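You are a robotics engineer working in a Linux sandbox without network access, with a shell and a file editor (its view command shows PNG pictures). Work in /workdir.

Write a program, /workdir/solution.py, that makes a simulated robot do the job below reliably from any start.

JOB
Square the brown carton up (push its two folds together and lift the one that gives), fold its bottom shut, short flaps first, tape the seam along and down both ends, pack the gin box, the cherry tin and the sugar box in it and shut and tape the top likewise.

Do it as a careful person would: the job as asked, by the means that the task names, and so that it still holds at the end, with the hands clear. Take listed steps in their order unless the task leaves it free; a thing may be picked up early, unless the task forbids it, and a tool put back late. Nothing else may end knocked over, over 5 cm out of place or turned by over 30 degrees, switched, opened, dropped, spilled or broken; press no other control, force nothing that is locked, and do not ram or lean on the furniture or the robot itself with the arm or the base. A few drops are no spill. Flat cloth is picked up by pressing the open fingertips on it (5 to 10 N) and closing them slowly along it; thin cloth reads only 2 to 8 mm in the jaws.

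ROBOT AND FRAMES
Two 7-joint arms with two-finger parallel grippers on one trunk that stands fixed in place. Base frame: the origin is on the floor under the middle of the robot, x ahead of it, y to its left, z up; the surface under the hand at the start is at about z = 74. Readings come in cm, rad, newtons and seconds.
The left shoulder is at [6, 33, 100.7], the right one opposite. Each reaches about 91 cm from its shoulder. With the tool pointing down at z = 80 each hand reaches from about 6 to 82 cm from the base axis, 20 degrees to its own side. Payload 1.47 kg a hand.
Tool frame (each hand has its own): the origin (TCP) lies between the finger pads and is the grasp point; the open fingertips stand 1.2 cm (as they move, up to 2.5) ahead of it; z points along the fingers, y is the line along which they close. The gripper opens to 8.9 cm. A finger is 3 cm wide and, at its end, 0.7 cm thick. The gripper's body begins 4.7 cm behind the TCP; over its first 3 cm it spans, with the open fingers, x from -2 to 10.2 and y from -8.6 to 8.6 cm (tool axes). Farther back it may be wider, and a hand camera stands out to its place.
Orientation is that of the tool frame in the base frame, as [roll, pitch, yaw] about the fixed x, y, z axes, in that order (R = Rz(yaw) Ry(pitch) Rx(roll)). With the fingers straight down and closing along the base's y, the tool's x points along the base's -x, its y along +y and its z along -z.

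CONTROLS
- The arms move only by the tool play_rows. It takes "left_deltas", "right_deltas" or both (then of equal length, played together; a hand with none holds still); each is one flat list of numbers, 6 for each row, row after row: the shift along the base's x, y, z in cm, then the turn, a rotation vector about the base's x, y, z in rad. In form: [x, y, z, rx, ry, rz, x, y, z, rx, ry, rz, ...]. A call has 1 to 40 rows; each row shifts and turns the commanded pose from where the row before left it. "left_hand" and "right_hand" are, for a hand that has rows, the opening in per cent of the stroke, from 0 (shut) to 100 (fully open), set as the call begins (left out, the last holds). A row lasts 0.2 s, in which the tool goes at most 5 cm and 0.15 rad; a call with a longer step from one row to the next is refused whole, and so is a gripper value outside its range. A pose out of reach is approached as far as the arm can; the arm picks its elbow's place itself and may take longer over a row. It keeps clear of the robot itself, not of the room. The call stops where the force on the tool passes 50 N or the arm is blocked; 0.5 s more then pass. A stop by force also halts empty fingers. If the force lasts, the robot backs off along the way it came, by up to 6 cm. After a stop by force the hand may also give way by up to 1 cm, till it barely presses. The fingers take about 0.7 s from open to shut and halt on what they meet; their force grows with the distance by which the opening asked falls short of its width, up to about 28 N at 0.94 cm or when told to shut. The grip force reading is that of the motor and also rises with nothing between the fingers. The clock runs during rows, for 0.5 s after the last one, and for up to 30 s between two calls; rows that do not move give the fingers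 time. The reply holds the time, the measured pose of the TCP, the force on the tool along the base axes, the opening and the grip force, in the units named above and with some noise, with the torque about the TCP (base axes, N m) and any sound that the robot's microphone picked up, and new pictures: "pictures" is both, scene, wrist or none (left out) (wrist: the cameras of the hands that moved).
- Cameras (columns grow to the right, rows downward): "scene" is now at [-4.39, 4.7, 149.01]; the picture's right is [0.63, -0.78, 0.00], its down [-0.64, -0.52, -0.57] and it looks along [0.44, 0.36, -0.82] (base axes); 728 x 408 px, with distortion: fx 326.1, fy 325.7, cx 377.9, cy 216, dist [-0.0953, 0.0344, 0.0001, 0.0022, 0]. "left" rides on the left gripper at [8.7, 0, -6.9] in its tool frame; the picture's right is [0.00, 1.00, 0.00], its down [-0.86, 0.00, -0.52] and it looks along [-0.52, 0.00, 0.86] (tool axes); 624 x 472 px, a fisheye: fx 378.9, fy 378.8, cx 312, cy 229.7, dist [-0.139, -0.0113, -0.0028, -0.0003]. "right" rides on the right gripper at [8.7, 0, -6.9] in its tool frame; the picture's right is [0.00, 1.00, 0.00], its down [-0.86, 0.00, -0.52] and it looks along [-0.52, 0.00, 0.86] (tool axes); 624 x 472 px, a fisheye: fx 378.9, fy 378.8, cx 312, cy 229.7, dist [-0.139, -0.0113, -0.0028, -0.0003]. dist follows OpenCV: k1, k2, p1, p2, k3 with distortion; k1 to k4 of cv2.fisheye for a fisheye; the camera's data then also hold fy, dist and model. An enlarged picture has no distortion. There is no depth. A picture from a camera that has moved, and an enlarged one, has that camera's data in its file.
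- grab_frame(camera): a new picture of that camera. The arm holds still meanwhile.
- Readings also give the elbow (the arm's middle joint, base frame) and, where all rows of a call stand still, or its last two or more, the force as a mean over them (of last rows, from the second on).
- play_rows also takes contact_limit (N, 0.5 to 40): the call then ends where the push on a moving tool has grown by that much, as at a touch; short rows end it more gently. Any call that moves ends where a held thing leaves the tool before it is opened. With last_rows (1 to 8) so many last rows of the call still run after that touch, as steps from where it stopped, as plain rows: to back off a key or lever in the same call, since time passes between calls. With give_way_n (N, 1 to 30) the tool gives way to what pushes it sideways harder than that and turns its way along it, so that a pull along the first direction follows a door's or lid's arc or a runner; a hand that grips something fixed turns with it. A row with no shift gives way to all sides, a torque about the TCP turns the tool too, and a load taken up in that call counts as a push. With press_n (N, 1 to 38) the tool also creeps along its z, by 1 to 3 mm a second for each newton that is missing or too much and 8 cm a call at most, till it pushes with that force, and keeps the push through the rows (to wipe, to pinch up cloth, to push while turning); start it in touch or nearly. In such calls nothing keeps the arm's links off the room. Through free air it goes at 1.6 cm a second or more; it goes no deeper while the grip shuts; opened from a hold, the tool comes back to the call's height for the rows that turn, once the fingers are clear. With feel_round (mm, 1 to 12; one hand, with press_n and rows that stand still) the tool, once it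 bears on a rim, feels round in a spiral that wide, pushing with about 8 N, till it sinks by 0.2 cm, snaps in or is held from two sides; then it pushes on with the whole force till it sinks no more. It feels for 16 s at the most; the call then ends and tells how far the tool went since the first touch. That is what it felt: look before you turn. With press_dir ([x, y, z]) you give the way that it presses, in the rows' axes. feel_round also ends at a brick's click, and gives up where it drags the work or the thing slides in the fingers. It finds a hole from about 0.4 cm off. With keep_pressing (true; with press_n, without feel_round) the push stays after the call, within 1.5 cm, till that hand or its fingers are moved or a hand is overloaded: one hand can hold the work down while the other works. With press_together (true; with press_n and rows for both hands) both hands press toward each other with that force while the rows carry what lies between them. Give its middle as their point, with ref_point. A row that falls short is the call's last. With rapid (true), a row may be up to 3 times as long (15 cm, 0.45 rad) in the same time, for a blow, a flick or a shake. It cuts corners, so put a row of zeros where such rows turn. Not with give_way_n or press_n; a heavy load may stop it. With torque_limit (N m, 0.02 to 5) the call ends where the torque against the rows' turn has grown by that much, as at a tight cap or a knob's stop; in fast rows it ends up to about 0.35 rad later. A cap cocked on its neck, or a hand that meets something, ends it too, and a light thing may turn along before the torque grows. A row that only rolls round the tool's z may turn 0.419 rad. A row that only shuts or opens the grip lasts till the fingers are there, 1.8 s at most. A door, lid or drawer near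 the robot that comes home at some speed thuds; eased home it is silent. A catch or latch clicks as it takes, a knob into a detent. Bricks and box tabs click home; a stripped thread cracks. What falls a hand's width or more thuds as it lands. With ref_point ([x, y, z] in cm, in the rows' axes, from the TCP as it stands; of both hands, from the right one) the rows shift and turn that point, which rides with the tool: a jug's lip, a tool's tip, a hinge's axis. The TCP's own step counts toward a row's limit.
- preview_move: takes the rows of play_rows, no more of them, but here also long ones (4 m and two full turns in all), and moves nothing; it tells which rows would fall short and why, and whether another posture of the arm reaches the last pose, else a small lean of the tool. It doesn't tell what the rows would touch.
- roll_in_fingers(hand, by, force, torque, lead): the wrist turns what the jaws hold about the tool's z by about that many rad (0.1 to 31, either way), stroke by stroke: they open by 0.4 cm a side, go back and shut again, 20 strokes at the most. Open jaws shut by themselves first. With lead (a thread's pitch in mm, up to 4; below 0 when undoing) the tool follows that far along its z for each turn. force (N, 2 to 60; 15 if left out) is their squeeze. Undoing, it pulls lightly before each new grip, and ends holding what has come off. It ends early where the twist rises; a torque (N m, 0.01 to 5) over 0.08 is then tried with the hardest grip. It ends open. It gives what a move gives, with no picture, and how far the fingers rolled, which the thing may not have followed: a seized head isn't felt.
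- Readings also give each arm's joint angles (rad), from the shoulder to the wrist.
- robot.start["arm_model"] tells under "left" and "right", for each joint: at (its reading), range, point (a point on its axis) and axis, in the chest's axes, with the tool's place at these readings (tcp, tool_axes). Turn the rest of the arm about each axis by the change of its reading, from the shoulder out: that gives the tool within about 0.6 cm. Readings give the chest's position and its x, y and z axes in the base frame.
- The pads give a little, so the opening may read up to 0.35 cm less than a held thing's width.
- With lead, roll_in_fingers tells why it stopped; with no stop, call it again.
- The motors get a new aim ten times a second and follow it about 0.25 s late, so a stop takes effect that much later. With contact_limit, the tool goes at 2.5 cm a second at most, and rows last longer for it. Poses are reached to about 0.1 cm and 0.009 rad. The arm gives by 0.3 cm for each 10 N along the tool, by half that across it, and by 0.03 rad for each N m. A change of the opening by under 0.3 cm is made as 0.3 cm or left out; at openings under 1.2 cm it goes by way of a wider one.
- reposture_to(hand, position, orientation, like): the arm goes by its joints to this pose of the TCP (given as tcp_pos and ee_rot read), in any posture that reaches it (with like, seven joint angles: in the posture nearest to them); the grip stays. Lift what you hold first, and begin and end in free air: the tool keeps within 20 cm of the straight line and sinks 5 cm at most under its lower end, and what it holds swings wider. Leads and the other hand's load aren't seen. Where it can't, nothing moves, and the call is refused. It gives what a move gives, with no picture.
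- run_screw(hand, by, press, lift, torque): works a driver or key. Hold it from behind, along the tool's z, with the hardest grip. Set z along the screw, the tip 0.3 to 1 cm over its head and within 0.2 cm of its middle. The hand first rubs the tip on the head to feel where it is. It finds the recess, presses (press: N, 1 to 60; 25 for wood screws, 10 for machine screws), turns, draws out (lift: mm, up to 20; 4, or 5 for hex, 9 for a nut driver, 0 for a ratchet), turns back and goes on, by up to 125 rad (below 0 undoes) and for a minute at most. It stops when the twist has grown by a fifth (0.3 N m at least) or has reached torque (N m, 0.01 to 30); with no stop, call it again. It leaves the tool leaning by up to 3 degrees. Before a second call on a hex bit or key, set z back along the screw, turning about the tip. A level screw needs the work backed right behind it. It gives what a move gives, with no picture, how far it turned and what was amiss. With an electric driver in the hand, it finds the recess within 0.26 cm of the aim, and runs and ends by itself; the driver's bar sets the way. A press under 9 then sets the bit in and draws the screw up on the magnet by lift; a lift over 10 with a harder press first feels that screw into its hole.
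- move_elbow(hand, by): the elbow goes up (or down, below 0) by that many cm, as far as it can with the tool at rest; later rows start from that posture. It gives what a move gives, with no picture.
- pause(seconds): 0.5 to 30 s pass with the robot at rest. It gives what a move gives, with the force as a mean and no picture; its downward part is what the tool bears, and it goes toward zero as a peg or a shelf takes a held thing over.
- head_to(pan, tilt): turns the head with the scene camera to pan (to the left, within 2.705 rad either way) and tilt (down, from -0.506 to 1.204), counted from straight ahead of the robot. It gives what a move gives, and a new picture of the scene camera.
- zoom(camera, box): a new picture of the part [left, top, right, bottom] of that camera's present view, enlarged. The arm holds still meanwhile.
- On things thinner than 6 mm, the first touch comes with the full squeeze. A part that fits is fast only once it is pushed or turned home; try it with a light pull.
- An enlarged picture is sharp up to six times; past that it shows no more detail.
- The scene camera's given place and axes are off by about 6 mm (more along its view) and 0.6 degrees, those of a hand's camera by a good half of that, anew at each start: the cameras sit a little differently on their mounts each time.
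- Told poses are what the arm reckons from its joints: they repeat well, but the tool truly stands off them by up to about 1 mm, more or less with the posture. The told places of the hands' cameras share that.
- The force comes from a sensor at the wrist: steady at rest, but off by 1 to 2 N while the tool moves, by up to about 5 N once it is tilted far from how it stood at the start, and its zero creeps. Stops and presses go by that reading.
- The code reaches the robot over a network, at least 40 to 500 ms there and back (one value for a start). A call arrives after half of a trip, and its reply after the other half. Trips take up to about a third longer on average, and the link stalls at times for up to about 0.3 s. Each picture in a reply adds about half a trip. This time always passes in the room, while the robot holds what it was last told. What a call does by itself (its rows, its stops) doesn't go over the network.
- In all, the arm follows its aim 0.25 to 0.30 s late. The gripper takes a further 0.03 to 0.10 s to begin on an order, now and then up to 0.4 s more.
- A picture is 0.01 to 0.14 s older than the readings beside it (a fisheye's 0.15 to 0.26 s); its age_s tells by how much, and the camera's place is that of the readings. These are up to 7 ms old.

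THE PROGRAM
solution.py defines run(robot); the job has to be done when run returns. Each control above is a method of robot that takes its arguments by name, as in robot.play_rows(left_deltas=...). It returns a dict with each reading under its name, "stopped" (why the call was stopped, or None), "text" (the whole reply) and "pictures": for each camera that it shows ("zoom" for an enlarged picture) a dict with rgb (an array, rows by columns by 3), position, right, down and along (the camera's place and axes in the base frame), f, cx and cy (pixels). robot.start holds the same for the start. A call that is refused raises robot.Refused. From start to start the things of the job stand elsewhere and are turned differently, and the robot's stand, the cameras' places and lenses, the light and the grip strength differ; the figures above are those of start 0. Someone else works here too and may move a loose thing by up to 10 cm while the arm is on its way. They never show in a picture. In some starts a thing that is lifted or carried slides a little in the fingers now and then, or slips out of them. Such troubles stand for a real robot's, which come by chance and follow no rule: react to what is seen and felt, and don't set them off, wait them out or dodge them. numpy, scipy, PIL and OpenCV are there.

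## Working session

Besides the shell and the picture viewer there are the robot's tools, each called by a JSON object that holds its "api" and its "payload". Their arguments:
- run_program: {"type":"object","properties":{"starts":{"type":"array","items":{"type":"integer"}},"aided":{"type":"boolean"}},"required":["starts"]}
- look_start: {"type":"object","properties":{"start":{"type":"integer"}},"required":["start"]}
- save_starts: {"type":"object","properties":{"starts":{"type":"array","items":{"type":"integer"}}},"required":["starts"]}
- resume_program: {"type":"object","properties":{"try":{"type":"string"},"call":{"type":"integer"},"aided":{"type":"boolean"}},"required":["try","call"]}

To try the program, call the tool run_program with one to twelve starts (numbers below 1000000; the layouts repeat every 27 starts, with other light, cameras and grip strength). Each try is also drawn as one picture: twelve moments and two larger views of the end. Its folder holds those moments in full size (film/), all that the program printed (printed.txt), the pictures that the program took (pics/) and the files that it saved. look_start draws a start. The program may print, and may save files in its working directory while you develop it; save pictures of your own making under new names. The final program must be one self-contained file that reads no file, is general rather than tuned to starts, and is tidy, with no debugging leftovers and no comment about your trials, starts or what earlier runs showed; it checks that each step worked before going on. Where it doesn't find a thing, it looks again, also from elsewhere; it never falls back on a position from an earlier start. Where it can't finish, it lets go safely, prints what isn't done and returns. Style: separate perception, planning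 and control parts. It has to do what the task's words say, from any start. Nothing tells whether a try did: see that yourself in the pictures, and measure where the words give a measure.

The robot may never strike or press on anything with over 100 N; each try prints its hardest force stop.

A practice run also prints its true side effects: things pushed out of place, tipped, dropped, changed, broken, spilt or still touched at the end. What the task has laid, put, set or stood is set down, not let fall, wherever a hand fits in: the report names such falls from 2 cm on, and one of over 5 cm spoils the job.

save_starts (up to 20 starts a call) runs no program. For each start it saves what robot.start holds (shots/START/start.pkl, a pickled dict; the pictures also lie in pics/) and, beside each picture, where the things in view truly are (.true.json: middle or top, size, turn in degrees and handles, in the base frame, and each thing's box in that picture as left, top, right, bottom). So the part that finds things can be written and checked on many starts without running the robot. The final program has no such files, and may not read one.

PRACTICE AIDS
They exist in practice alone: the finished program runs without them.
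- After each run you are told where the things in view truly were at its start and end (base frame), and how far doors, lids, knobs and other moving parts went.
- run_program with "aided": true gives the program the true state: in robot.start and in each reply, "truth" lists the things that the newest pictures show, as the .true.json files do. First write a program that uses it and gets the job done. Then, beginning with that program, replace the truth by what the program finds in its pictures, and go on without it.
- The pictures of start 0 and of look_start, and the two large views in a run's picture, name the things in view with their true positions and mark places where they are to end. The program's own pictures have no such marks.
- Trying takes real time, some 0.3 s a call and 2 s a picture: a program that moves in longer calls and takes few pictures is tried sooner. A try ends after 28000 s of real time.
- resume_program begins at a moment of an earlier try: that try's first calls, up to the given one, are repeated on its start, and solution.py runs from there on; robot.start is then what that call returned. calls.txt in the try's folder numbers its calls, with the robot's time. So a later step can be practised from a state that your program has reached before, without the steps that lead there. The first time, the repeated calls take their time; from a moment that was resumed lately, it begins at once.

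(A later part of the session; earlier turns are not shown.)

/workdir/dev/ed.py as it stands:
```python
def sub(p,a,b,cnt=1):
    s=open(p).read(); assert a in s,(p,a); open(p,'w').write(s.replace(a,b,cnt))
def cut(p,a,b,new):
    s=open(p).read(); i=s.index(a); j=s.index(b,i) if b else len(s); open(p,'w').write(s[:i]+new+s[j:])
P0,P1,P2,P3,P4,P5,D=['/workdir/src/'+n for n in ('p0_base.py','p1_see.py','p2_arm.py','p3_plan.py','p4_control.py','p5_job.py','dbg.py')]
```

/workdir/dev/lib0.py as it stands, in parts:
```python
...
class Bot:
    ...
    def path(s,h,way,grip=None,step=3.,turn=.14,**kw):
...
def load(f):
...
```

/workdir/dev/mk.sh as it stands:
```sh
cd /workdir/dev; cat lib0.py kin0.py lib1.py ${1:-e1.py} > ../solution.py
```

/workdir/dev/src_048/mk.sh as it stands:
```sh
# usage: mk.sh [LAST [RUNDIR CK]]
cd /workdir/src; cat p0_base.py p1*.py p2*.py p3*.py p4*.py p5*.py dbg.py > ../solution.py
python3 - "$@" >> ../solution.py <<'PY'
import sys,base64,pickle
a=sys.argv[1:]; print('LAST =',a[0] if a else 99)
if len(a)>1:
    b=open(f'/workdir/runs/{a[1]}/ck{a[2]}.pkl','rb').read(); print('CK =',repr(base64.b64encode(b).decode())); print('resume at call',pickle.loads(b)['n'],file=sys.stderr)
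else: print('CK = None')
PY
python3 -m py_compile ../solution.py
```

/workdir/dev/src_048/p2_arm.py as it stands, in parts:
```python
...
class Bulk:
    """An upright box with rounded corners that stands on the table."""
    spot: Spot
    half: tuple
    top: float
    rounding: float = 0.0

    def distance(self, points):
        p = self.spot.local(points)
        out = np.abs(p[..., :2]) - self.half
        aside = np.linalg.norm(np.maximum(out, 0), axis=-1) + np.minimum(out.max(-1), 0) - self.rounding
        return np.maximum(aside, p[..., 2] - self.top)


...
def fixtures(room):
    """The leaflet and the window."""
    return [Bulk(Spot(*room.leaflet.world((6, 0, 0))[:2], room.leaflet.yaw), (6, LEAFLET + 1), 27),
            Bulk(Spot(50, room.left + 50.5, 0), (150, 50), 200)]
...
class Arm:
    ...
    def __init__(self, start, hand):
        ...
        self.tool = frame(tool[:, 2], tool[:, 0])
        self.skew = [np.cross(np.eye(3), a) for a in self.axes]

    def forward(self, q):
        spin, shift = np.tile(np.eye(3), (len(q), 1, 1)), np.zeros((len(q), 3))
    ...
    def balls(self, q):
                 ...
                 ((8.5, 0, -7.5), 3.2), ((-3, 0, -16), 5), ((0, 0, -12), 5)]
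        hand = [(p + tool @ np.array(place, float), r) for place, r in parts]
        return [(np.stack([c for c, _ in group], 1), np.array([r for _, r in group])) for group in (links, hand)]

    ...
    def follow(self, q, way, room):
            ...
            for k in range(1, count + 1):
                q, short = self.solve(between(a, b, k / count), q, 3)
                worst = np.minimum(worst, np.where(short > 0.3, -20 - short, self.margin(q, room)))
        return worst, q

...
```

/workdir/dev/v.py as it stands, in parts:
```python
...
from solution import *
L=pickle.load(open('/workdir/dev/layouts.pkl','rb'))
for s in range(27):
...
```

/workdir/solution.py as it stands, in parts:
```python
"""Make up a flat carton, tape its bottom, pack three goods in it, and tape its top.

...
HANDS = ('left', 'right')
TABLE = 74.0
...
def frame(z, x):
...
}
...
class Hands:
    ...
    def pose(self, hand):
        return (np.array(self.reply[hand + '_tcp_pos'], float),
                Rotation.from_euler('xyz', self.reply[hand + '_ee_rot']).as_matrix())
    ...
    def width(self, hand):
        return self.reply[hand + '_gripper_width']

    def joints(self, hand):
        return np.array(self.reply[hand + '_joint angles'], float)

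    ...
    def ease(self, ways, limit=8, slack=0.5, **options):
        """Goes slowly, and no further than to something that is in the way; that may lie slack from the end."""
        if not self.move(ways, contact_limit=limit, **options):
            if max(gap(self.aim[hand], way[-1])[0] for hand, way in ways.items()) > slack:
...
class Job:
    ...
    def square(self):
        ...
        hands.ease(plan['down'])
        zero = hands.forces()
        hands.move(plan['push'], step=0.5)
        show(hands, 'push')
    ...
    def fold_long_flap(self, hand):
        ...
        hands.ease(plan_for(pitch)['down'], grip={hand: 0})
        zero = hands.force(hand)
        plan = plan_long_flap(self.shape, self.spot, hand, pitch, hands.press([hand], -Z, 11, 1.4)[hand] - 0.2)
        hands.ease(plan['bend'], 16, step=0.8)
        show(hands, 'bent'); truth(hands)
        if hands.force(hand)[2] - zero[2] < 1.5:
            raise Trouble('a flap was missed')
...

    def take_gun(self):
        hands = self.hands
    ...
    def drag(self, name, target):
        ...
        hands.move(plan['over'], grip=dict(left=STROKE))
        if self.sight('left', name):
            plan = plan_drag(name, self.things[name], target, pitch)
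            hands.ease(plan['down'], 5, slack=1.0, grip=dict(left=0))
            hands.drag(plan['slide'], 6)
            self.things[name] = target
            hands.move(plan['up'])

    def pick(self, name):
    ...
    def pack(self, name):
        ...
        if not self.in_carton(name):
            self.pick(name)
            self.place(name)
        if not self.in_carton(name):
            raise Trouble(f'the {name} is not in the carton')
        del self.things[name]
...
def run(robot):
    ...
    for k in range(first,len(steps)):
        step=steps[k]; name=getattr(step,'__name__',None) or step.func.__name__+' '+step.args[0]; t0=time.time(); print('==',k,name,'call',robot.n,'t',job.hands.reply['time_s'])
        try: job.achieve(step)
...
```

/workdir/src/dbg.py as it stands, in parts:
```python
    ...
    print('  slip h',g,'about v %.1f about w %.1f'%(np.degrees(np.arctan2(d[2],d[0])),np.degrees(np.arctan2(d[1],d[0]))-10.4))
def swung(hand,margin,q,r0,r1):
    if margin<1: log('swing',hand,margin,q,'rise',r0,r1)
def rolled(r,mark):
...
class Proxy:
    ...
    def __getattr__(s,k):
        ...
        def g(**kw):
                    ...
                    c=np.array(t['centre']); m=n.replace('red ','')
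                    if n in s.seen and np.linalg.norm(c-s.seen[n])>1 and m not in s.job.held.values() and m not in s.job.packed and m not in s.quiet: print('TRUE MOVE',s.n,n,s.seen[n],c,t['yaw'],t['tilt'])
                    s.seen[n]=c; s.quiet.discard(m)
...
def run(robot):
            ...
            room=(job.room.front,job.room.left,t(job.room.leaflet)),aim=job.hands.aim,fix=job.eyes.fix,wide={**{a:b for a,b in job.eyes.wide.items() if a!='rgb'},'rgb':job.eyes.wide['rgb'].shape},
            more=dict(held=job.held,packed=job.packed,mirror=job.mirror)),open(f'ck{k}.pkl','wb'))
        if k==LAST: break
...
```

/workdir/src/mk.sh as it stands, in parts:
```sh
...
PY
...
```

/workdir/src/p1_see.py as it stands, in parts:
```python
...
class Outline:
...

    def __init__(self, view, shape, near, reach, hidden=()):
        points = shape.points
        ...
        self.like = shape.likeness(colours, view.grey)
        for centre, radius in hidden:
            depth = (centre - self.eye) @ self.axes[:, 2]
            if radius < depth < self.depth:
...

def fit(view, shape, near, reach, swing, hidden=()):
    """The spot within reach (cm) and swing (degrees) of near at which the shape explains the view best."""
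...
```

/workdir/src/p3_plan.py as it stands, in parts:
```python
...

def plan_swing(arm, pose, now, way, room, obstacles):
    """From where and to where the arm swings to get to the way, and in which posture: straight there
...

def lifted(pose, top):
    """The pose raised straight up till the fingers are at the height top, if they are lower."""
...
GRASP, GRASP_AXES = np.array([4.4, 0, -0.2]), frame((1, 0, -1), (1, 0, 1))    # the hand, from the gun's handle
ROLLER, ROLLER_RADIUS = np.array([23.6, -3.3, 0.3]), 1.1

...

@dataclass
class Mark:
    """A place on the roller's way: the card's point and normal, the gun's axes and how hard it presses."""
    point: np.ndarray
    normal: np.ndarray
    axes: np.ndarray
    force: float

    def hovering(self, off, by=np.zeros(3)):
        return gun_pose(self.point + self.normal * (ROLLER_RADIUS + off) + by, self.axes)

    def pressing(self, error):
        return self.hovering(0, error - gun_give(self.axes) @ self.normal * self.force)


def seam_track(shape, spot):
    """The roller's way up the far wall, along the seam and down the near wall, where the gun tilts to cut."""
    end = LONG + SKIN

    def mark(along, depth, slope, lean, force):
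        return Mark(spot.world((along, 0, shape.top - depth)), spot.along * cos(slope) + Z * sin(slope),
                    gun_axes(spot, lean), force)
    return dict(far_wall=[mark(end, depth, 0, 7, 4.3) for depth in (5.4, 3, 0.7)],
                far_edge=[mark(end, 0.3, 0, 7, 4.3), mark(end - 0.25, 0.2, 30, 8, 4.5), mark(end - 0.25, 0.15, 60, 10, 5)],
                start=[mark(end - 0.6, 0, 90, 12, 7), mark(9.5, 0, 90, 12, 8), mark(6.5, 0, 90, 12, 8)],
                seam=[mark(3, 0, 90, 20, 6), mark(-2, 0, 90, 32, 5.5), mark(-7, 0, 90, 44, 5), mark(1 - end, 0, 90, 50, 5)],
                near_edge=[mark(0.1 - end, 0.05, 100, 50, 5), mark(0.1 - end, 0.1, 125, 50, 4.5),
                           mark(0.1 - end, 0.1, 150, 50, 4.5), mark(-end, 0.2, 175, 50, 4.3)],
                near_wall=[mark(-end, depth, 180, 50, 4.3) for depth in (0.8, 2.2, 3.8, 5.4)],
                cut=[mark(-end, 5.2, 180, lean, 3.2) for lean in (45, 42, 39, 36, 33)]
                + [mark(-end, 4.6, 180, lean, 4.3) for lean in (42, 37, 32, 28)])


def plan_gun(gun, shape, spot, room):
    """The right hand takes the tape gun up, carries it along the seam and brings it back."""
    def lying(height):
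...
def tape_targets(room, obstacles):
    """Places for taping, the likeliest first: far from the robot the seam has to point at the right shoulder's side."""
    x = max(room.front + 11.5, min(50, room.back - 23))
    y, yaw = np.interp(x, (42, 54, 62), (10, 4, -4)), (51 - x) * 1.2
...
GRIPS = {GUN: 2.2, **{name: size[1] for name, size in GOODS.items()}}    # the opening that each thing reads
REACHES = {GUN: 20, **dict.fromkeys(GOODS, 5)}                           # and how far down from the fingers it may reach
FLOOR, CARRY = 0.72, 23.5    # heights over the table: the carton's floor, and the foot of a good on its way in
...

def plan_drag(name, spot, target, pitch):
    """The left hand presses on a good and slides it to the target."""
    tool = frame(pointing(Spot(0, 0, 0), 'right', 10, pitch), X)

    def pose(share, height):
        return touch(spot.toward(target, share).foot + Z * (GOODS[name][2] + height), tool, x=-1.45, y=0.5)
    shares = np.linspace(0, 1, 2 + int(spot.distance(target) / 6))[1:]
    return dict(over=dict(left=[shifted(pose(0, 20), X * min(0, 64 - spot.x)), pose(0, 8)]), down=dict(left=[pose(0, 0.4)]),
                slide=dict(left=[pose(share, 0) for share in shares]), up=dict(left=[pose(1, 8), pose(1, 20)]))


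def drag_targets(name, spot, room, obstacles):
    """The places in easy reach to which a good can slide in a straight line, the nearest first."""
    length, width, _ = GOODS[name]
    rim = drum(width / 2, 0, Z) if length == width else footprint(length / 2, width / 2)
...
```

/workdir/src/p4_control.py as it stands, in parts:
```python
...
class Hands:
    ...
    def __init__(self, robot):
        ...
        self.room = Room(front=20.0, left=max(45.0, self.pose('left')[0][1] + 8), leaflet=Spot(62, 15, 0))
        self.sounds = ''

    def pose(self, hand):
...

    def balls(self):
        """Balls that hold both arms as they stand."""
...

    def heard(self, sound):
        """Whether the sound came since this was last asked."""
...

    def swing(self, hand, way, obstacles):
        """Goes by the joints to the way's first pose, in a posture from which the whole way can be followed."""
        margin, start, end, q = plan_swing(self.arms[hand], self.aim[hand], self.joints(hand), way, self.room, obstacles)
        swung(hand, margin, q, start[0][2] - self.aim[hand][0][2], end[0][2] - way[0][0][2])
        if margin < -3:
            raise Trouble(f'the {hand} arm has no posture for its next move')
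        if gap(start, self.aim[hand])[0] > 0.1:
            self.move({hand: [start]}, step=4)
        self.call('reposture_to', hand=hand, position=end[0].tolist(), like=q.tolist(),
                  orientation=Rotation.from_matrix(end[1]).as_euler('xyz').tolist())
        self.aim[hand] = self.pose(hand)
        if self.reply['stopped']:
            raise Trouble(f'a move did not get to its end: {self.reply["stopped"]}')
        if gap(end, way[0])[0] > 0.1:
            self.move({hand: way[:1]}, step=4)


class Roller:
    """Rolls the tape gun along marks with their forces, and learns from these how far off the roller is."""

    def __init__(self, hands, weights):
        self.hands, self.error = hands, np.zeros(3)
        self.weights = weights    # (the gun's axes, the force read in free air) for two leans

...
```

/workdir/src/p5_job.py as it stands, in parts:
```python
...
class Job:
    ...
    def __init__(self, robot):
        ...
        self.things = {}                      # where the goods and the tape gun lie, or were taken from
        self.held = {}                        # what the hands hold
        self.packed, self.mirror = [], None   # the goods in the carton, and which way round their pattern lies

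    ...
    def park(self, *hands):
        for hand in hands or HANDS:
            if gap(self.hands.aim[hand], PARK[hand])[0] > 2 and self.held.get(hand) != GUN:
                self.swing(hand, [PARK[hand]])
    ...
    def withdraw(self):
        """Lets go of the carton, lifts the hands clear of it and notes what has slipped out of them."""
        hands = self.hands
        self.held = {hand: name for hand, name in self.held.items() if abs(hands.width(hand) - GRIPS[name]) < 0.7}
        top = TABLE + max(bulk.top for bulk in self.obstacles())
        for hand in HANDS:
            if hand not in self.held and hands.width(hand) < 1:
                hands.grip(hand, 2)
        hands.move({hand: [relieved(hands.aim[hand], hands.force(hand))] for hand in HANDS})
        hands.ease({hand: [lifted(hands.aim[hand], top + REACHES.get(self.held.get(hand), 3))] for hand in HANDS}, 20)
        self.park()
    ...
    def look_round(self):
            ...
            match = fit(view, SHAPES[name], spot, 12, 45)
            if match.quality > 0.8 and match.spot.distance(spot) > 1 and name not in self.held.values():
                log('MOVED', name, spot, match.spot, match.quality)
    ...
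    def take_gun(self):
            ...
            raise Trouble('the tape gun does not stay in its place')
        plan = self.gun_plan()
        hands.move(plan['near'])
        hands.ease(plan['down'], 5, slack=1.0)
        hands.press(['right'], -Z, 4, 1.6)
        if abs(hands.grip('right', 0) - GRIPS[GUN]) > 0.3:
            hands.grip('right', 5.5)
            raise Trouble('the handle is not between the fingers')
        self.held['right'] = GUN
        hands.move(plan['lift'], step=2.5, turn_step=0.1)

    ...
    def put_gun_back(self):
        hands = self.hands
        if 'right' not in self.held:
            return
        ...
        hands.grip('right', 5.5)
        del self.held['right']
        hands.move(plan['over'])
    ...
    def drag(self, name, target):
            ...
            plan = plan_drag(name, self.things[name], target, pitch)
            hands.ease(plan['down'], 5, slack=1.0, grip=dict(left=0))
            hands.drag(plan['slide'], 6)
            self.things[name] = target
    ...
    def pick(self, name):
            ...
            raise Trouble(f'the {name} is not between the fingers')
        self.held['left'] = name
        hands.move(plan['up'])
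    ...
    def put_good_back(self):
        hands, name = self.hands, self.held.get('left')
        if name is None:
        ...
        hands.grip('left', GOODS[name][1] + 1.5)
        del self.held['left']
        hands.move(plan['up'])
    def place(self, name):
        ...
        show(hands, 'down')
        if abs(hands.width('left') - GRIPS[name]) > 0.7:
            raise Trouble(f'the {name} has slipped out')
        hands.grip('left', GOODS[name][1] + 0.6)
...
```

```bash
cd /workdir; python3 - <<'E'
exec(open('/workdir/dev/ed.py').read())
sub(P5,"""            if self.sight('left', name):
                break
        else:
            raise Trouble(f'the {name} could not be got at')
""","""            if self.sight('left', name):
                break
            if self.in_carton(name):
                return
        else:
            raise Trouble(f'the {name} could not be got at')
""")
sub(P5,"""            self.pick(name)
            self.place(name)
""","""            self.pick(name)
        if 'left' in self.held:
            self.place(name)
""")
sub(P5,"        zero = hands.force(hand)\n","        zero = hands.forces()\n")
sub(P5,"if hands.force(hand)[2] - zero[2] < 1.5","if hands.force(hand)[2] - zero[hand][2] < 1.5")
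E
sh src/mk.sh
cat > dev/mock.py <<'E'
import sys,pickle,time,inspect,traceback,builtins
sys.path.insert(0,'/workdir')
import solution as S
from solution import *
print=builtins.print
L=pickle.load(open('/workdir/dev/layouts.pkl','rb')); RM=pickle.load(open('/workdir/dev/rooms.pkl','rb'))
V='-v' in sys.argv
for n in 'log show truth slip goods check check_all in_hand troubled swung rolled'.split(): setattr(S,n,(lambda *a,**k:None))
if V: S.log=lambda *a: print('    ',*[S._f(x) for x in a])
S.print=lambda *a: print('   !',*a)
class Mock:
    class Refused(Exception): pass
    def __init__(s,st):
        s.start=st; s.arms={h:Arm(st,h) for h in HANDS}; s.q={h:np.array(st[h+'_joint angles'],float) for h in HANDS}
        s.cmd={h:s.fk(h) for h in HANDS}; s.t=0; s.reset(); s.w=dict(left=8.9,right=8.9)
    def reset(s): s.m={}
    def low(s,k,v): s.m[k]=min(s.m.get(k,99),float(v))
    def fk(s,h): p,R,_,_=s.arms[h].forward(s.q[h][None]); return p[0],R[0]
    def note(s,h):
        a=s.arms[h]; s.low(h[0],a.margin(s.q[h][None],s.job.room)[0])
        B={k:s.arms[k].balls(s.q[k][None]) for k in HANDS}
        c={k:np.vstack([g[0][0] for g in B[k]]) for k in HANDS}; r={k:np.concatenate([g[1] for g in B[k]]) for k in HANDS}
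        s.low('arms',(np.linalg.norm(c['left'][:,None]-c['right'][None],axis=-1)-r['left'][:,None]-r['right'][None]).min()+2)
        j=s.job; T={n:p for n,p in j.things.items() if n not in j.held.values() and n not in s.busy}
        P=hand_points(s.fk(h),s.w[h]); s.low('things',clearance(P,bulks(T))+1)
        s.low('fix',clearance(P,fixtures(j.room)))
        if j.held.get(h)==GUN:
            p,R=s.fk(h); G=p+(np.vstack([SHAPES[GUN].points-Z*2.9,block((3,3,5.5),ROLLER)])-GRASP)@(R@GRASP_AXES.T).T
            s.low('gunfix',clearance(G,fixtures(j.room)))
    def reply(s):
        o=dict(stopped=None,text='heard: rip snap' if s.snap else 'heard: rip',time_s=s.t)
        for h in HANDS:
            p,R=s.fk(h); o[h+'_tcp_pos']=p; o[h+'_ee_rot']=Rotation.from_matrix(R).as_euler('xyz'); o[h+'_joint angles']=s.q[h]; o[h+'_gripper_width']=s.w[h]
        return o
    snap=False; busy=()
    def play_rows(s,**k):
        for h in HANDS:
            if h+'_hand' in k: s.w[h]=k[h+'_hand']*.089
            if h in s.job.held: s.w[h]=GRIPS[s.job.held[h]]
        rows={h:np.reshape(k[h+'_deltas'],(-1,6)) for h in HANDS if h+'_deltas' in k}
        for i in range(len(next(iter(rows.values())))):
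            d=0.2
            for h,r in rows.items():
                assert np.linalg.norm(r[i,:3])<=5 and np.linalg.norm(r[i,3:])<=.15
                s.cmd[h]=s.cmd[h][0]+r[i,:3],Rotation.from_rotvec(r[i,3:]).as_matrix()@s.cmd[h][1]
                q,short=s.arms[h].solve(s.cmd[h],s.q[h][None],4); s.low('jump',1.5-np.abs(q[0]-s.q[h]).max()*2); s.q[h]=q[0]; s.low('short'+h[0],1.3-short[0]); s.note(h)
                if 'contact_limit' in k: d=max(d,np.linalg.norm(r[i,:3])/2.5)
            s.t+=d
        s.t+=.8; s.snap=s.job.held.get('right')==GUN and 32<np.degrees(np.arcsin((s.cmd['right'][1]@GRASP_AXES.T)[2,1]))<40 and s.cmd['right'][0][2]<TABLE+s.job.shape.top+12
        return s.reply()
    def reposture_to(s,hand,position,orientation,like):
        s.cmd[hand]=np.array(position),Rotation.from_euler('xyz',orientation).as_matrix(); q0=s.q[hand]; q1=np.array(like)
        for f in np.linspace(0,1,12): s.q[hand]=q0+(q1-q0)*f; s.note(hand)
        s.t+=3.5; return s.reply()
    def pause(s,seconds): s.t+=seconds; return s.reply()
def trial(n):
    st=pickle.load(open(f'/workdir/shots/{n}/start.pkl','rb')); r=Mock(st); job=r.job=Job(r); h=job.hands
    T=L[n][1]; f=T['flat carton']
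    def survey():
        job.park(); h.room=Room(RM[n][0],RM[n][1],Spot(*RM[n][2])); job.things={k:Spot(**v) for k,v in T.items() if k!='flat carton'}; job.spot=Spot(f['x'],f['y'],f['yaw']+90)
        for hand,names in (('left',GOODS),('right',[GUN])):
            for side in (90,-90): job.swing(hand,[look_pose([middle_of(k,job.things[k]) for k in names],job.room,side,job.obstacles())])
            job.park(hand)
    job.survey=survey
    def confirm(a,t): job.shape,job.spot=a,t
    job.confirm=confirm; job.find_carton=job.look_round=lambda:None; job.check_tape=lambda:job.park('left')
    def sight(hand,name): r.busy=(name,); return True
    job.sight=sight; S.share_seen=lambda *a:1; job.eyes.wrist=lambda h:None
    h.forces=lambda:dict.fromkeys(HANDS,np.zeros(3)); h.force=lambda k:np.array([0,20*SIDES[k],20.])
    def press(hands,way,force,reach,zero=None): h.move({k:[shifted(h.aim[k],way*.5)] for k in hands}); return dict.fromkeys(hands,.5)
    h.press=press; Roller.adjust=lambda s,m:(s.run([m]),True)[1]
    def grip(hand,w):
        h.move({hand:[h.aim[hand]]},grip={hand:w},rest=4); fr=inspect.stack()[1]
        return w if w else {'turn':.36,'take_gun':2.2}.get(fr.function) or GRIPS[fr.frame.f_locals['name']]
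    h.grip=grip
    od=job.drag
    def drag(name,t): print('   drag',name,S._f(job.things[name]),S._f(t)); od(name,t)
    job.drag=drag
    t0=time.time(); print('start',n,'front %.0f left %.0f back %.0f'%(RM[n][0],RM[n][1],Room(0,0,Spot(*RM[n][2])).back))
    for k,step in enumerate(s for _,part in job.steps() for s in part):
        name=getattr(step,'__name__',None) or step.func.__name__+' '+step.args[0]; r.reset(); t1=time.time()
        if 'gun' not in name: r.busy=()
        if V: print('  ==',k,name)
        try: step()
        except Trouble as e: print('  ',k,name,'TROUBLE',e); break
        bad={a:round(b,1) for a,b in r.m.items() if b<(0.5 if a in('l','r','jump') else 1)}
        if bad or V: print('  ',k,name,S._f(job.spot),bad,*(['cpu %.0f'%(time.time()-t1)] if V else []))
    print('   sim %.0f cpu %.0f'%(r.t,time.time()-t0),flush=True)
for a in sys.argv[1:]:
    if a[0]!='-': trial(int(a))
E
OMP_NUM_THREADS=1 python3 dev/mock.py 20 -v | cut -c1-150
```

```text
start 20 front 36 left 52 back 85
  == 0 survey
   0 survey (55.7 8.8 1.1) {'l': 0.3, 'fix': -0.1} cpu 0
  == 1 square
     flat (55.7 8.8 1.1) (50.6 8.8 1.1)
     choose [9.56]
     flat (50.6 8.8 1.1) (50.6 8.8 1.1)
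     choose [7.68]
   1 square (50.6 8.7 1.1) {} cpu 1
  == 2 stand_up
     choose [ 1.52 -2.71  5.94]
   2 stand_up (46.0 5.8 0.0) {} cpu 1
  == 3 fold_short_flaps
     choose [9.1]
   3 fold_short_flaps (46.0 5.8 0.0) {} cpu 0
  == 4 turn_for_taping
     choose [5.98]
     choose [15.07]
   4 turn_for_taping (50.0 6.0 1.2) {} cpu 0
  == 5 fold_long_flaps
     choose [8.94]
   5 fold_long_flaps (50.0 6.0 1.2) {} cpu 0
  == 6 tape
     weights [  0. -20.  20.] [  0. -20.  20.]
     choose [7.08]
   6 tape TROUBLE the tape was not cut
   sim 270 cpu 4
```

```bash
cd /workdir; python3 - <<'E'
exec(open('/workdir/dev/ed.py').read())
sub('dev/mock.py',"    h.grip=grip\n","    h.grip=grip; h.heard=lambda s: s=='rip' or np.degrees(np.arcsin((h.aim['right'][1]@GRASP_AXES.T)[2,1]))<40\n")
E
export OMP_NUM_THREADS=1; (python3 dev/mock.py $(seq 0 13) > /tmp/m0.txt 2>&1 &  python3 dev/mock.py $(seq 14 26) > /tmp/m1.txt 2>&1; wait); cat /tmp/m0.txt /tmp/m1.txt | cut -c1-140
```

```text
start 0 front 28 left 59 back 78
   0 survey (42.9 14.8 20.7) {'l': 0.3, 'fix': -0.1}
   9 tip_upright (46.0 17.2 0.0) {'l': -1.9}
   drag gin box (54.7 52.9 -89.8) (52.5 49.2 -89.8)
   10 pack gin box (46.0 17.2 0.0) {'fix': -0.2, 'l': -1.4, 'jump': 0.3}
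   sim 662 cpu 10
start 1 front 38 left 53 back 84
   0 survey (57.9 4.1 0.8) {'l': 0.4, 'fix': 0.0}
   drag gin box (70.5 44.6 -51.4) (66.0 42.8 -51.4)
   sim 669 cpu 10
start 2 front 38 left 47 back 74
   8 tip_on_end (48.0 4.8 0.0) {'jump': 0.4}
   9 tip_upright (48.0 4.8 0.0) {'l': -1.1, 'r': -0.3}
   drag gin box (70.3 40.3 -8.4) (66.0 36.8 -8.4)
   10 pack gin box (48.0 4.8 0.0) {'fix': -0.2, 'l': 0.1}
   sim 669 cpu 12
start 3 front 38 left 56 back 79
   0 survey (49.1 15.4 6.7) {'l': 0.3, 'fix': -0.1}
   18 tape (50.0 6.0 1.2) {'jump': 0.5, 'shortr': 1.0}
   sim 652 cpu 9
start 4 front 37 left 52 back 81
   0 survey (56.8 5.8 -25.0) {'l': 0.3, 'fix': -0.1}
   2 stand_up (46.0 5.5 0.0) {'jump': 0.2}
   3 fold_short_flaps (46.0 5.5 0.0) {'r': 0.0}
   sim 656 cpu 9
start 5 front 39 left 48 back 88
   0 survey (53.6 0.4 13.5) {'l': 0.3, 'fix': -0.1}
   2 stand_up (47.8 1.8 0.0) {'jump': 0.4}
   sim 651 cpu 10
start 6 front 32 left 45 back 78
   0 survey (53.6 3.8 31.4) {'fix': 0.5}
   8 tip_on_end (48.0 3.2 0.0) {'jump': 0.4}
   9 tip_upright (46.0 3.2 0.0) {'jump': 0.4}
   13 turn_for_folding (46.0 -0.8 0.0) {'l': -0.2}
   sim 649 cpu 10
start 7 front 42 left 46 back 91
   0 survey (61.8 3.1 1.2) {'fix': 0.5}
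   2 stand_up (50.8 0.5 0.0) {'jump': 0.2}
   8 tip_on_end (51.8 4.5 0.0) {'jump': 0.4}
   drag gin box (80.1 38.6 39.5) (67.8 28.5 39.5)
   sim 672 cpu 12
start 8 front 48 left 47 back 98
   drag gin box (81.2 40.4 13.6) (66.2 23.0 13.6)
   10 pack gin box (58.2 5.0 0.0) {'fix': -0.2, 'l': 0.1}
   sim 672 cpu 10
start 9 front 43 left 48 back 91
   0 survey (64.3 2.5 -9.0) {'l': 0.3, 'fix': -0.1}
   7 return_gun (54.5 3.5 -4.2) {'shortr': -2.8, 'r': 0.0}
   9 tip_upright (53.0 6.0 0.0) {'l': -1.7}
   10 pack gin box (53.0 6.0 0.0) {'l': -1.7}
   sim 650 cpu 9
start 10 front 40 left 53 back 90
   0 survey (59.2 8.5 0.1) {'l': 0.4, 'fix': -0.0}
   2 stand_up (49.2 7.0 0.0) {'jump': 0.4}
   8 tip_on_end (50.2 11.0 0.0) {'jump': 0.4}
   drag sugar box (81.4 43.2 -79.9) (66.2 43.0 -79.9)
   sim 677 cpu 10
start 11 front 38 left 53 back 83
   0 survey (61.2 10.9 -5.3) {'l': 0.3, 'fix': -0.1}
   2 stand_up (47.0 6.8 0.0) {'jump': 0.4}
   3 fold_short_flaps (47.0 6.8 0.0) {'r': 0.0}
   sim 658 cpu 9
start 12 front 32 left 51 back 77
   0 survey (54.3 4.8 16.5) {'l': 0.4, 'fix': -0.0}
   18 tape (50.0 6.0 1.2) {'jump': 0.4, 'shortr': 0.7}
   sim 654 cpu 10
start 13 front 36 left 51 back 86
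   0 survey (57.4 7.4 -11.1) {'l': 0.3, 'fix': -0.1}
   sim 654 cpu 9
start 14 front 47 left 51 back 94
   0 survey (64.9 6.8 28.6) {'l': 0.3, 'fix': -0.1}
   6 tape (58.2 -0.2 -8.7) {'jump': 0.5}
   16 fold_long_flap right (58.2 -0.2 -8.7) {'arms': -0.3}
   sim 655 cpu 10
start 15 front 49 left 52 back 88
   0 survey (64.1 9.1 -18.9) {'l': -2.3, 'fix': 0.7}
   6 tape (60.2 -2.2 -19.1) {'l': 0.4}
   drag sugar box (59.0 45.4 -2.4) (58.8 41.8 -2.4)
   12 pack sugar box (58.8 9.8 0.0) {'l': -0.1, 'fix': -0.4}
   18 tape (60.2 -2.2 -11.1) {'r': 0.0}
   sim 665 cpu 10
start 16 front 37 left 50 back 75
   0 survey (58.2 9.3 10.4) {'l': 0.3, 'fix': -0.1}
   sim 657 cpu 9
start 17 front 32 left 51 back 78
   0 survey (52.6 5.1 15.1) {'l': 0.3, 'fix': -0.1}
   drag gin box (72.3 42.9 -74.7) (66.5 40.8 -74.7)
   sim 667 cpu 9
start 18 front 18 left 58 back 66
   0 survey (37.7 15.9 -2.4) {'l': 0.3, 'fix': -0.1}
   6 tape (43.4 9.3 9.2) {'gunfix': -1.6}
   8 tip_on_end (48.0 16.5 0.0) {'l': 0.0, 'jump': 0.5, 'r': 0.0}
   drag gin box (59.2 53.7 1.9) (58.5 48.5 1.9)
   10 pack gin box (45.4 16.5 0.0) {'fix': -1.9, 'l': -1.6}
   18 tape (43.4 12.3 17.1) {'r': -0.2, 'gunfix': -1.9}
   sim 673 cpu 14
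start 19 front 44 left 45 back 85
   9 tip_upright (53.5 3.0 0.0) {'r': 0.0}
   sim 648 cpu 9
start 20 front 36 left 52 back 85
   0 survey (55.7 8.8 1.1) {'l': 0.3, 'fix': -0.1}
   sim 651 cpu 9
start 21 front 22 left 56 back 69
   0 survey (38.9 10.9 -6.9) {'l': 0.3, 'fix': -0.1}
   2 stand_up (46.0 9.5 0.0) {'jump': 0.3}
   6 tape (46.0 8.0 6.0) {'gunfix': -0.1}
   8 tip_on_end (48.0 13.5 0.0) {'jump': 0.1}
   drag gin box (61.5 33.2 85.2) (58.5 33.5 85.2)
   18 tape (46.0 2.0 -2.0) {'gunfix': -0.6}
   sim 673 cpu 13
start 22 front 42 left 47 back 78
   drag cherry tin (69.2 30.0 4.1) (62.2 27.2 4.1)
   drag cherry tin (62.2 27.2 4.1) (56.2 23.2 4.1)
   drag gin box (81.8 39.7 -31.0) (66.2 31.2 -31.0)
   10 pack gin box (52.2 5.2 0.0) {'fix': 0.8}
   sim 711 cpu 11
start 23 front 36 left 52 back 78
   0 survey (52.9 8.0 18.7) {'fix': 0.4}
   2 stand_up (46.0 5.8 0.0) {'jump': 0.3}
   drag gin box (66.4 45.0 1.0) (65.8 41.8 1.0)
   10 pack gin box (46.0 9.8 0.0) {'fix': 0.1, 'l': 0.4}
   sim 672 cpu 9
start 24 front 32 left 53 back 82
   0 survey (48.2 9.9 -4.0) {'l': 0.3, 'fix': -0.1}
   2 stand_up (46.0 6.8 0.0) {'jump': 0.4}
   sim 635 cpu 9
start 25 front 47 left 51 back 89
   0 survey (59.3 6.6 -0.5) {'l': 0.4, 'fix': 0.0}
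   drag cherry tin (70.3 36.7 3.5) (67.2 29.0 3.5)
   drag cherry tin (67.2 29.0 3.5) (61.2 25.0 3.5)
   drag sugar box (59.6 35.4 10.2) (53.2 31.0 10.2)
   drag gin box (82.1 43.3 23.0) (67.2 41.0 23.0)
   sim 704 cpu 11
start 26 front 31 left 52 back 80
   0 survey (51.8 12.3 -10.8) {'l': 0.3, 'fix': -0.1}
   drag gin box (70.7 44.9 46.5) (67.2 42.5 46.5)
   10 pack gin box (46.0 10.5 0.0) {'fix': 1.0}
   sim 647 cpu 10
```

```bash
cd /workdir; python3 - <<'E'
import json,numpy as np
from scipy import optimize
c=json.load(open('runs/003_start0/pics/003_zoom.json')); P=np.array(c['position'])
ray=lambda u,v: np.array(c['along'])+np.array(c['right'])*(u-c['cx'])/c['f']+np.array(c['down'])*(v-c['cy'])/c['f']
b=[P+ray(*p)*(74-P[2])/ray(*p)[2] for p in((159,302),(471,326))]; w=b[1]-b[0]; print(b,np.linalg.norm(w)); w/=np.linalg.norm(w)
for bb,p in zip(b,((163,77),(487,94))):
    r=ray(*p); t=((bb-P)@w)/(r@w); print(P+r*t-bb)
r0,r1=ray(163,77),ray(487,94)
s=np.linalg.lstsq(np.c_[r1,-r0],b[1]-b[0],rcond=None)[0]; print(P+r0*s[1]-b[0])
exec(open('/workdir/dev/ed.py').read())
sub('dev/mock.py',"        a=s.arms[h]; s.low(h[0],a.margin(s.q[h][None],s.job.room)[0])\n","""        a=s.arms[h]; m=a.margin(s.q[h][None],s.job.room)[0]
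        if m<s.m.get(h[0],99): s.why[h[0]]=why(a,s.q[h],s.job.room)+'/'+inspect.stack()[1].function[:4]
        s.low(h[0],m)
""")
sub('dev/mock.py',"    def reset(s): s.m={}","    def reset(s): s.m={}; s.why={}")
sub('dev/mock.py',"class Mock:","""def why(a,q,room):
    q=q[None]; (l,r),(h,hr)=a.balls(q); e,er=np.concatenate([l,h],1),np.r_[r,hr]; lf,w=(b.distance(e)-er+.5 for b in fixtures(room))
    T=dict(win=w,leaf=lf,mast=np.hypot(e[...,0]+8,e[...,1])-er-6,table=l[...,2]-r-TABLE-6,lim=25*np.minimum(q-a.low,a.high-q),stretch=25*(q[:,3:4]-.35))
    k=min(T,key=lambda k:T[k].min()); return k+str(T[k].argmin())
class Mock:""")
sub('dev/mock.py',"        s.low('arms',(np.linalg.norm(c['left'][:,None]-c['right'][None],axis=-1)-r['left'][:,None]-r['right'][None]).min()+2)\n","""        D=np.linalg.norm(c['left'][:,None]-c['right'][None],axis=-1)-r['left'][:,None]-r['right'][None]
        if D.min()<s.m.get('arms',99): s.why['arms']='%d-%d/'%np.unravel_index(D.argmin(),D.shape)+inspect.stack()[1].function[:4]
        s.low('arms',D.min())
""")
sub('dev/mock.py',"bad={a:round(b,1) for a,b in r.m.items() if b<(0.5 if a in('l','r','jump') else 1)}","bad=' '.join('%s=%.1f %s'%(a,b,r.why.get(a,'')) for a,b in r.m.items() if b<(0.5 if a in('l','r','jump') else 1) and not(k==0 and b>-.5))")
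E
OMP_NUM_THREADS=1 python3 dev/mock.py 0 2 4 6 9 14 15 18 | cut -c1-150
```

```text
[array([77.10049933, 41.2391445 , 74.        ]), array([78.85291426, -1.66085696, 74.        ])] 42.93577859269897
[14.90144293  0.60870653 26.8766838 ]
[17.66534695  0.72160878 25.38198473]
[15.28809627  0.77687462 26.66583674]
start 0 front 28 left 59 back 78
   9 tip_upright (46.0 17.2 0.0) l=-1.9 win6/repo
   drag gin box (54.7 52.9 -89.8) (52.5 49.2 -89.8)
   10 pack gin box (46.0 17.2 0.0) fix=-0.2  l=-1.4 win6/repo jump=0.3 
   16 fold_long_flap right (50.0 6.0 1.2) arms=-0.9 17-15/repo
   sim 662 cpu 11
start 2 front 38 left 47 back 74
   8 tip_on_end (48.0 4.8 0.0) jump=0.4 
   9 tip_upright (48.0 4.8 0.0) l=-1.1 mast0/repo r=-0.3 mast6/play
   drag gin box (70.3 40.3 -8.4) (66.0 36.8 -8.4)
   10 pack gin box (48.0 4.8 0.0) fix=-0.2  l=0.1 win15/play
   16 fold_long_flap right (50.0 6.0 1.2) arms=-0.1 15-13/play
   sim 669 cpu 12
start 4 front 37 left 52 back 81
   2 stand_up (46.0 5.5 0.0) jump=0.2 
   3 fold_short_flaps (46.0 5.5 0.0) r=0.0 lim5/play
   16 fold_long_flap right (50.0 6.0 1.2) arms=-0.1 15-13/play
   sim 656 cpu 9
start 6 front 32 left 45 back 78
   8 tip_on_end (48.0 3.2 0.0) jump=0.4 
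   9 tip_upright (46.0 3.2 0.0) jump=0.4 
   13 turn_for_folding (46.0 -0.8 0.0) l=-0.2 mast6/repo
   16 fold_long_flap right (50.0 6.0 1.2) arms=-0.1 15-13/play
   sim 649 cpu 10
start 9 front 43 left 48 back 91
   7 return_gun (54.5 3.5 -4.2) shortr=-2.8  r=0.0 lim2/play
   9 tip_upright (53.0 6.0 0.0) l=-1.7 win1/play
   10 pack gin box (53.0 6.0 0.0) l=-1.7 win1/repo
   16 fold_long_flap right (54.5 3.5 -4.2) arms=-0.1 15-13/play
   sim 650 cpu 9
start 14 front 47 left 51 back 94
   6 tape (58.2 -0.2 -8.7) jump=0.5 
   16 fold_long_flap right (58.2 -0.2 -8.7) arms=-2.3 17-15/repo
   sim 655 cpu 12
start 15 front 49 left 52 back 88
   0 survey (64.1 9.1 -18.9) l=-2.3 mast2/repo
   6 tape (60.2 -2.2 -19.1) l=0.4 mast6/repo
   drag sugar box (59.0 45.4 -2.4) (58.8 41.8 -2.4)
   12 pack sugar box (58.8 9.8 0.0) l=-0.1 win15/play fix=-0.4 
   16 fold_long_flap right (60.2 -2.2 -11.1) arms=-0.1 15-13/play
   18 tape (60.2 -2.2 -11.1) r=0.0 lim4/play
   sim 665 cpu 12
start 18 front 18 left 58 back 66
   6 tape (43.4 9.3 9.2) gunfix=-1.6 
   8 tip_on_end (48.0 16.5 0.0) l=0.0 leaf10/play jump=0.5  r=0.0 leaf10/play
   drag gin box (59.2 53.7 1.9) (58.5 48.5 1.9)
   10 pack gin box (45.4 16.5 0.0) fix=-1.9  l=-1.6 win15/play
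   16 fold_long_flap right (43.4 12.3 17.1) arms=-0.1 15-13/play
   18 tape (43.4 12.3 17.1) r=-0.2 leaf15/play gunfix=-1.9 
   sim 673 cpu 16
```

```bash
cd /workdir; python3 - <<'E'
exec(open('/workdir/dev/ed.py').read())
sub(P2,'''    """An upright box with rounded corners that stands on the table."""
    spot: Spot
    half: tuple
    top: float
    rounding: float = 0.0

    def distance(self, points):
        p = self.spot.local(points)
        out = np.abs(p[..., :2]) - self.half
        aside = np.linalg.norm(np.maximum(out, 0), axis=-1) + np.minimum(out.max(-1), 0) - self.rounding
        return np.maximum(aside, p[..., 2] - self.top)
''','''    """A box with rounded corners that stands on the table; it may lean toward its x by so many degrees."""
    spot: Spot
    half: tuple
    top: float
    rounding: float = 0.0
    lean: float = 0.0

    def distance(self, points):
        p = self.spot.local(points)
        out = np.abs(p @ turn(Y, self.lean)[:, :2]) - self.half
        aside = np.linalg.norm(np.maximum(out, 0), axis=-1) + np.minimum(out.max(-1), 0) - self.rounding
        return np.maximum(aside, p[..., 2] - self.top)


@dataclass
class Balls:
    centres: np.ndarray
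    radii: np.ndarray
    top = 0.0    # there is no use in going over them

    def distance(self, points):
        return (np.linalg.norm(points[..., None, :] - self.centres, axis=-1) - self.radii).min(-1)
''')
sub(P2,"(6, LEAFLET + 1), 27),","(6, LEAFLET + 1), 27, lean=25),")
sub(P2,"""        self.skew = [np.cross(np.eye(3), a) for a in self.axes]
""","""        self.skew = [np.cross(np.eye(3), a) for a in self.axes]
        self.load = []    # balls round what the hand holds: place in the tool frame, radius
""")
sub(P2,"for place, r in parts]\n","for place, r in parts + self.load]\n")
sub(P2,"""                q, short = self.solve(between(a, b, k / count), q, 3)
                worst = np.minimum(worst, np.where(short > 0.3, -20 - short, self.margin(q, room)))
""","""                before, (q, short) = q, self.solve(between(a, b, k / count), q, 3)
                calm = 15 * (0.6 - np.abs(q - before).max(1))
                worst = np.minimum.reduce([worst, calm, np.where(short > 0.3, -20 - short, self.margin(q, room))])
""")
sub(P3,"min(50, room.back - 23))","min(50, room.back - 20))")
cut(P3,"def plan_drag(","def drag_targets(",'''def plan_drag(name, spot, target, pitch):
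    """The left hand, with its slim side toward the window, presses on a good and slides it to the target."""
    tool = frame(pointing(Spot(0, 0, 0), 'right', 8, pitch), -Y)
    corner = -np.sign(tool[2, :2]) * (1.45, 0.5)

    def pose(share, height):
        return touch(spot.toward(target, share).foot + Z * (GOODS[name][2] + height), tool, x=corner[0], y=corner[1])
    shares = np.linspace(0, 1, 2 + int(spot.distance(target) / 6))[1:]
    return dict(over=dict(left=[shifted(pose(0, 20), X * min(0, 64 - spot.x) - Y * 3), pose(0, 8)]),
                near=dict(left=[pose(0, 3)]), down=dict(left=[pose(0, 0.4)]),
                slide=dict(left=[pose(share, 0) for share in shares]), up=dict(left=[pose(1, 8), pose(1, 20)]))


''')
sub(P5,"            hands.ease(plan['down'], 5, slack=1.0, grip=dict(left=0))\n","            hands.move(plan['near'], grip=dict(left=0), rest=3)\n            hands.ease(plan['down'], 5, slack=1.0)\n")
sub(P3,"ROLLER, ROLLER_RADIUS =","GUN_BALLS = [((np.array(place) - GRASP) @ GRASP_AXES, radius) for place, radius in (((13, 2.6, 0), 5.5), ((22, -2.5, 0), 3.5))]\nROLLER, ROLLER_RADIUS =")
cut(P3,"def plan_swing(","def lifted(",'''@dataclass
class Swing:
    """A move by the joints, from the start pose to the end pose in the posture; margin is the room that it leaves."""
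    margin: float
    start: tuple
    end: tuple
    posture: np.ndarray


def plan_swing(arm, pose, now, way, room, obstacles):
    """A swing to the start of the way: straight there if that is clear of the obstacles, else higher up."""
    top, options = TABLE + max(bulk.top for bulk in obstacles) + 6, []
    for rise in (0, 8, 16):
        start, end = raised(pose, rise, top), raised(way[0], rise, top)
        on_rise, q = arm.follow(now[None], [pose, start], room)
        on_way, on_swing, posture = arm.best_posture([end] + way, room, q[0], obstacles)
        lost = max(0.0, min(arm.margin(now[None], room)[0], 1) - on_rise[0])
        options.append(Swing(min(on_way + 1, on_swing - lost), start, end, posture))
        if options[-1].margin > min(2.0, on_way):
            break
    return max(options, key=lambda swing: swing.margin)


def plan_route(arm, pose, now, way, room, obstacles, resting):
    """One swing to the start of the way or, if that leaves more room, two by way of the resting pose."""
    direct = plan_swing(arm, pose, now, way, room, obstacles)
    if direct.margin < 1:
        out = plan_swing(arm, pose, now, [resting], room, obstacles)
        back = plan_swing(arm, resting, out.posture, way, room, obstacles)
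        if min(out.margin, back.margin) > direct.margin + 0.7:
            return [out, back]
    return [direct]


''')
cut(P4,"    def swing(self, hand, way, obstacles):","class Roller",'''    def swing(self, hand, way, obstacles):
        """Goes by the joints to the way's first pose, in a posture from which the whole way can be followed."""
        other = self.balls([h for h in HANDS if h != hand], -2)
        route = plan_route(self.arms[hand], self.aim[hand], self.joints(hand), way, self.room, obstacles + [other], PARK[hand])
        for swing in route:
            swung(hand, swing.margin, swing.posture, len(route))
            if swing.margin < -3:
                raise Trouble(f'the {hand} arm has no posture for its next move')
            if gap(swing.start, self.aim[hand])[0] > 0.3:
                self.move({hand: [swing.start]}, step=4)
            self.call('reposture_to', hand=hand, position=swing.end[0].tolist(), like=swing.posture.tolist(),
                      orientation=Rotation.from_matrix(swing.end[1]).as_euler('xyz').tolist())
            self.aim[hand] = self.pose(hand)
            if self.reply['stopped']:
                raise Trouble(f'a move did not get to its end: {self.reply["stopped"]}')
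        if gap(self.aim[hand], way[0])[0] > 0.3:
            self.move({hand: way[:1]}, step=4)

    def can_follow(self, hand, way):
        return self.arms[hand].follow(self.joints(hand)[None], [self.aim[hand]] + way, self.room)[0][0] > -3


''')
cut(P4,"    def balls(self):","    def heard(",'''    def balls(self, hands=HANDS, wider=1.0):
        """Balls that hold the arms as they stand."""
        groups = [group for hand in hands for group in self.arms[hand].balls(self.joints(hand)[None])]
        return Balls(np.vstack([centres[0] for centres, _ in groups]), np.hstack([radii for _, radii in groups]) + wider)

''')
sub(P1,"def __init__(self, view, shape, near, reach, hidden=()):","def __init__(self, view, shape, near, reach, hidden):")
sub(P1,"        for centre, radius in hidden:\n","        for centre, radius in zip(hidden.centres, hidden.radii) if hidden else ():\n")
sub(P1,"def fit(view, shape, near, reach, swing, hidden=()):","def fit(view, shape, near, reach, swing, hidden=None):")
sub(P5,"""        self.held['right'] = GUN
""","""        self.held['right'], hands.arms['right'].load = GUN, GUN_BALLS
""")
sub(P5,"""        plan = self.gun_plan()
        hands.move(plan['home'], step=2.5, turn_step=0.1)
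""","""        plan = self.gun_plan()
        if not hands.can_follow('right', plan['home']['right']):
            self.swing('right', plan['home']['right'])
        hands.move(plan['home'], step=2.5, turn_step=0.1)
""")
# held lives in Hands, the load follows from it
s=open(P5).read()
s=s.replace("self.held['right'], hands.arms['right'].load = GUN, GUN_BALLS","hands.note('right', GUN)").replace("self.held['left'] = name","hands.note('left', name)")
s=s.replace("del self.held['right']","hands.note('right', None)").replace("del self.held['left']","hands.note('left', None)")
s=s.replace("        self.held = {}                        # what the hands hold\n","")
s=s.replace("""        self.held = {hand: name for hand, name in self.held.items() if abs(hands.width(hand) - GRIPS[name]) < 0.7}
        top = TABLE + max(bulk.top for bulk in self.obstacles())
        for hand in HANDS:
            if hand not in self.held and hands.width(hand) < 1:
                hands.grip(hand, 2)
""","""        top = TABLE + max(bulk.top for bulk in self.obstacles())
        for hand in HANDS:
            if not hands.holds(hand) and hands.width(hand) < 1:
                hands.grip(hand, 2)
""")
s=s.replace("REACHES.get(self.held.get(hand), 3)","REACHES[hands.holds(hand)]").replace("self.held.get(hand) != GUN","self.hands.holds(hand) != GUN")
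s=s.replace(" and name not in self.held.values():",":").replace("if 'right' not in self.held:","if not hands.holds('right'):").replace("self.held.get('left')","self.hands.holds('left')").replace("if 'left' in self.held:","if self.hands.holds('left'):")
s=s.replace("        if abs(hands.width('left') - GRIPS[name]) > 0.7:\n","        if not hands.holds('left'):\n")
s=s.replace("Lets go of the carton, lifts the hands clear of it and notes what has slipped out of them.","Lets go of the carton and takes the hands clear of it.")
assert 'self.held' not in s
open(P5,'w').write(s)
sub(P3,"REACHES = {GUN: 20, **dict.fromkeys(GOODS, 5)}         ","REACHES = {None: 3, GUN: 20, **dict.fromkeys(GOODS, 5)}")
sub(P4,"        self.sounds = ''\n","        self.held, self.sounds = dict.fromkeys(HANDS), ''\n")
sub(P4,"    def heard(self, sound):",'''    def note(self, hand, name):
        """Notes what the hand holds from now on."""
        self.held[hand], self.arms[hand].load = name, GUN_BALLS if name == GUN else []

    def holds(self, hand):
        """The name of what the hand holds, unless that has slipped out."""
        if self.held[hand] and abs(self.width(hand) - GRIPS[self.held[hand]]) > 0.7:
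            self.note(hand, None)
        return self.held[hand]

    def heard(self, sound):''')
sub(D,"def swung(hand,margin,q,r0,r1):\n    if margin<1: log('swing',hand,margin,q,'rise',r0,r1)","def swung(hand,margin,q,n):\n    if margin<1 or n>1: log('swing',hand,margin,q,n)")
s=open(D).read().replace("job.held.values()","job.hands.held.values()").replace("more=dict(held=job.held,","more=dict(")
open(D,'w').write(s)
s=open('dev/mock.py').read().replace("j.held","j.hands.held").replace("if h in s.job.held: s.w[h]=GRIPS[s.job.held[h]]","if s.job.hands.held[h] and h+'_hand' not in k: s.w[h]=GRIPS[s.job.hands.held[h]]").replace("s.job.held","s.job.hands.held")
s=s.replace("        return w if w else {","        r.w[hand]=h.reply[hand+'_gripper_width']=w=w if w else {").replace("GRIPS[fr.frame.f_locals['name']]\n","GRIPS[fr.frame.f_locals['name']]; return w\n").replace("s.low('arms',D.min())","s.low('arms',D.min()+2)").replace("if D.min()<s.m","if D.min()+2<s.m")
open('dev/mock.py','w').write(s)
E
sh src/mk.sh; cat > dev/mockall.sh <<'E'
cd /workdir; export OMP_NUM_THREADS=1; (python3 dev/mock.py $(seq 0 13) > /tmp/m0.txt 2>&1 &  python3 dev/mock.py $(seq 14 26) > /tmp/m1.txt 2>&1; wait); cat /tmp/m0.txt /tmp/m1.txt | grep -v "^   sim" | sed -E 's/ front.*//' | cut -c1-140 | awk '/^start/{printf "\n%s:",$2;next}{$1=$1;printf " [%s]",$0}'
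E
sh dev/mockall.sh
```

```text
0: [drag gin box (54.7 52.9 -89.8) (52.5 49.2 -89.8)]
1: [6 tape (50.0 6.0 9.2) r=-18.0 table11/play arms=-4.0 13-5/play jump=0.1 shortr=-88.6] [7 return_gun TROUBLE the right arm has no posture for its next move]
2: [drag gin box (70.3 40.3 -8.4) (66.0 36.8 -8.4)]
3:
4:
5: [2 stand_up (47.8 1.8 0.0) jump=0.5]
6: [2 stand_up (46.0 -0.8 0.0) jump=0.4] [8 tip_on_end (48.0 3.2 0.0) jump=0.5] [9 tip_upright (46.0 3.2 0.0) jump=0.4] [13 turn_for_folding (46.0 -0.8 0.0) l=-0.2 mast6/repo]
7: [9 tip_upright (51.8 4.5 0.0) l=-1.9 win1/repo jump=0.5] [drag gin box (80.1 38.6 39.5) (67.8 28.5 39.5)]
8: [drag gin box (81.2 40.4 13.6) (66.2 23.0 13.6)]
9:
10: [drag sugar box (81.4 43.2 -79.9) (66.2 43.0 -79.9)]
11: [3 fold_short_flaps (47.0 6.8 0.0) r=0.0 lim5/play]
12: [18 tape (50.0 6.0 1.2) jump=0.4 shortr=0.7]
13:
14: [2 stand_up (55.8 5.2 0.0) jump=0.4]
15: [0 survey (64.1 9.1 -18.9) l=-2.3 mast2/repo] [drag sugar box (59.0 45.4 -2.4) (58.8 41.8 -2.4)]
16:
17: [drag gin box (72.3 42.9 -74.7) (66.5 40.8 -74.7)]
18: [drag gin box (59.2 53.7 1.9) (58.5 48.5 1.9)] [10 pack gin box (45.4 16.5 0.0) fix=-0.4 l=-1.0 win17/play]
19: [9 tip_upright (53.5 3.0 0.0) r=0.0 lim5/play]
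20:
21:
22: [drag cherry tin (69.2 30.0 4.1) (62.2 27.2 4.1)] [drag cherry tin (62.2 27.2 4.1) (56.2 23.2 4.1)] [drag gin box (81.8 39.7 -31.0) (66.2 31.2 -31.0)]
23: [drag gin box (66.4 45.0 1.0) (65.8 41.8 1.0)]
24: [2 stand_up (46.0 6.8 0.0) jump=0.5]
25: [drag cherry tin (70.3 36.7 3.5) (67.2 29.0 3.5)] [drag cherry tin (67.2 29.0 3.5) (61.2 25.0 3.5)] [drag sugar box (59.6 35.4 10.2) (53.2 31.0 10.2)] [drag gin box (82.1 43.3 23.0) (67.2 41.0 23.0)]
26: [drag gin box (70.7 44.9 46.5) (67.2 42.5 46.5)]
```

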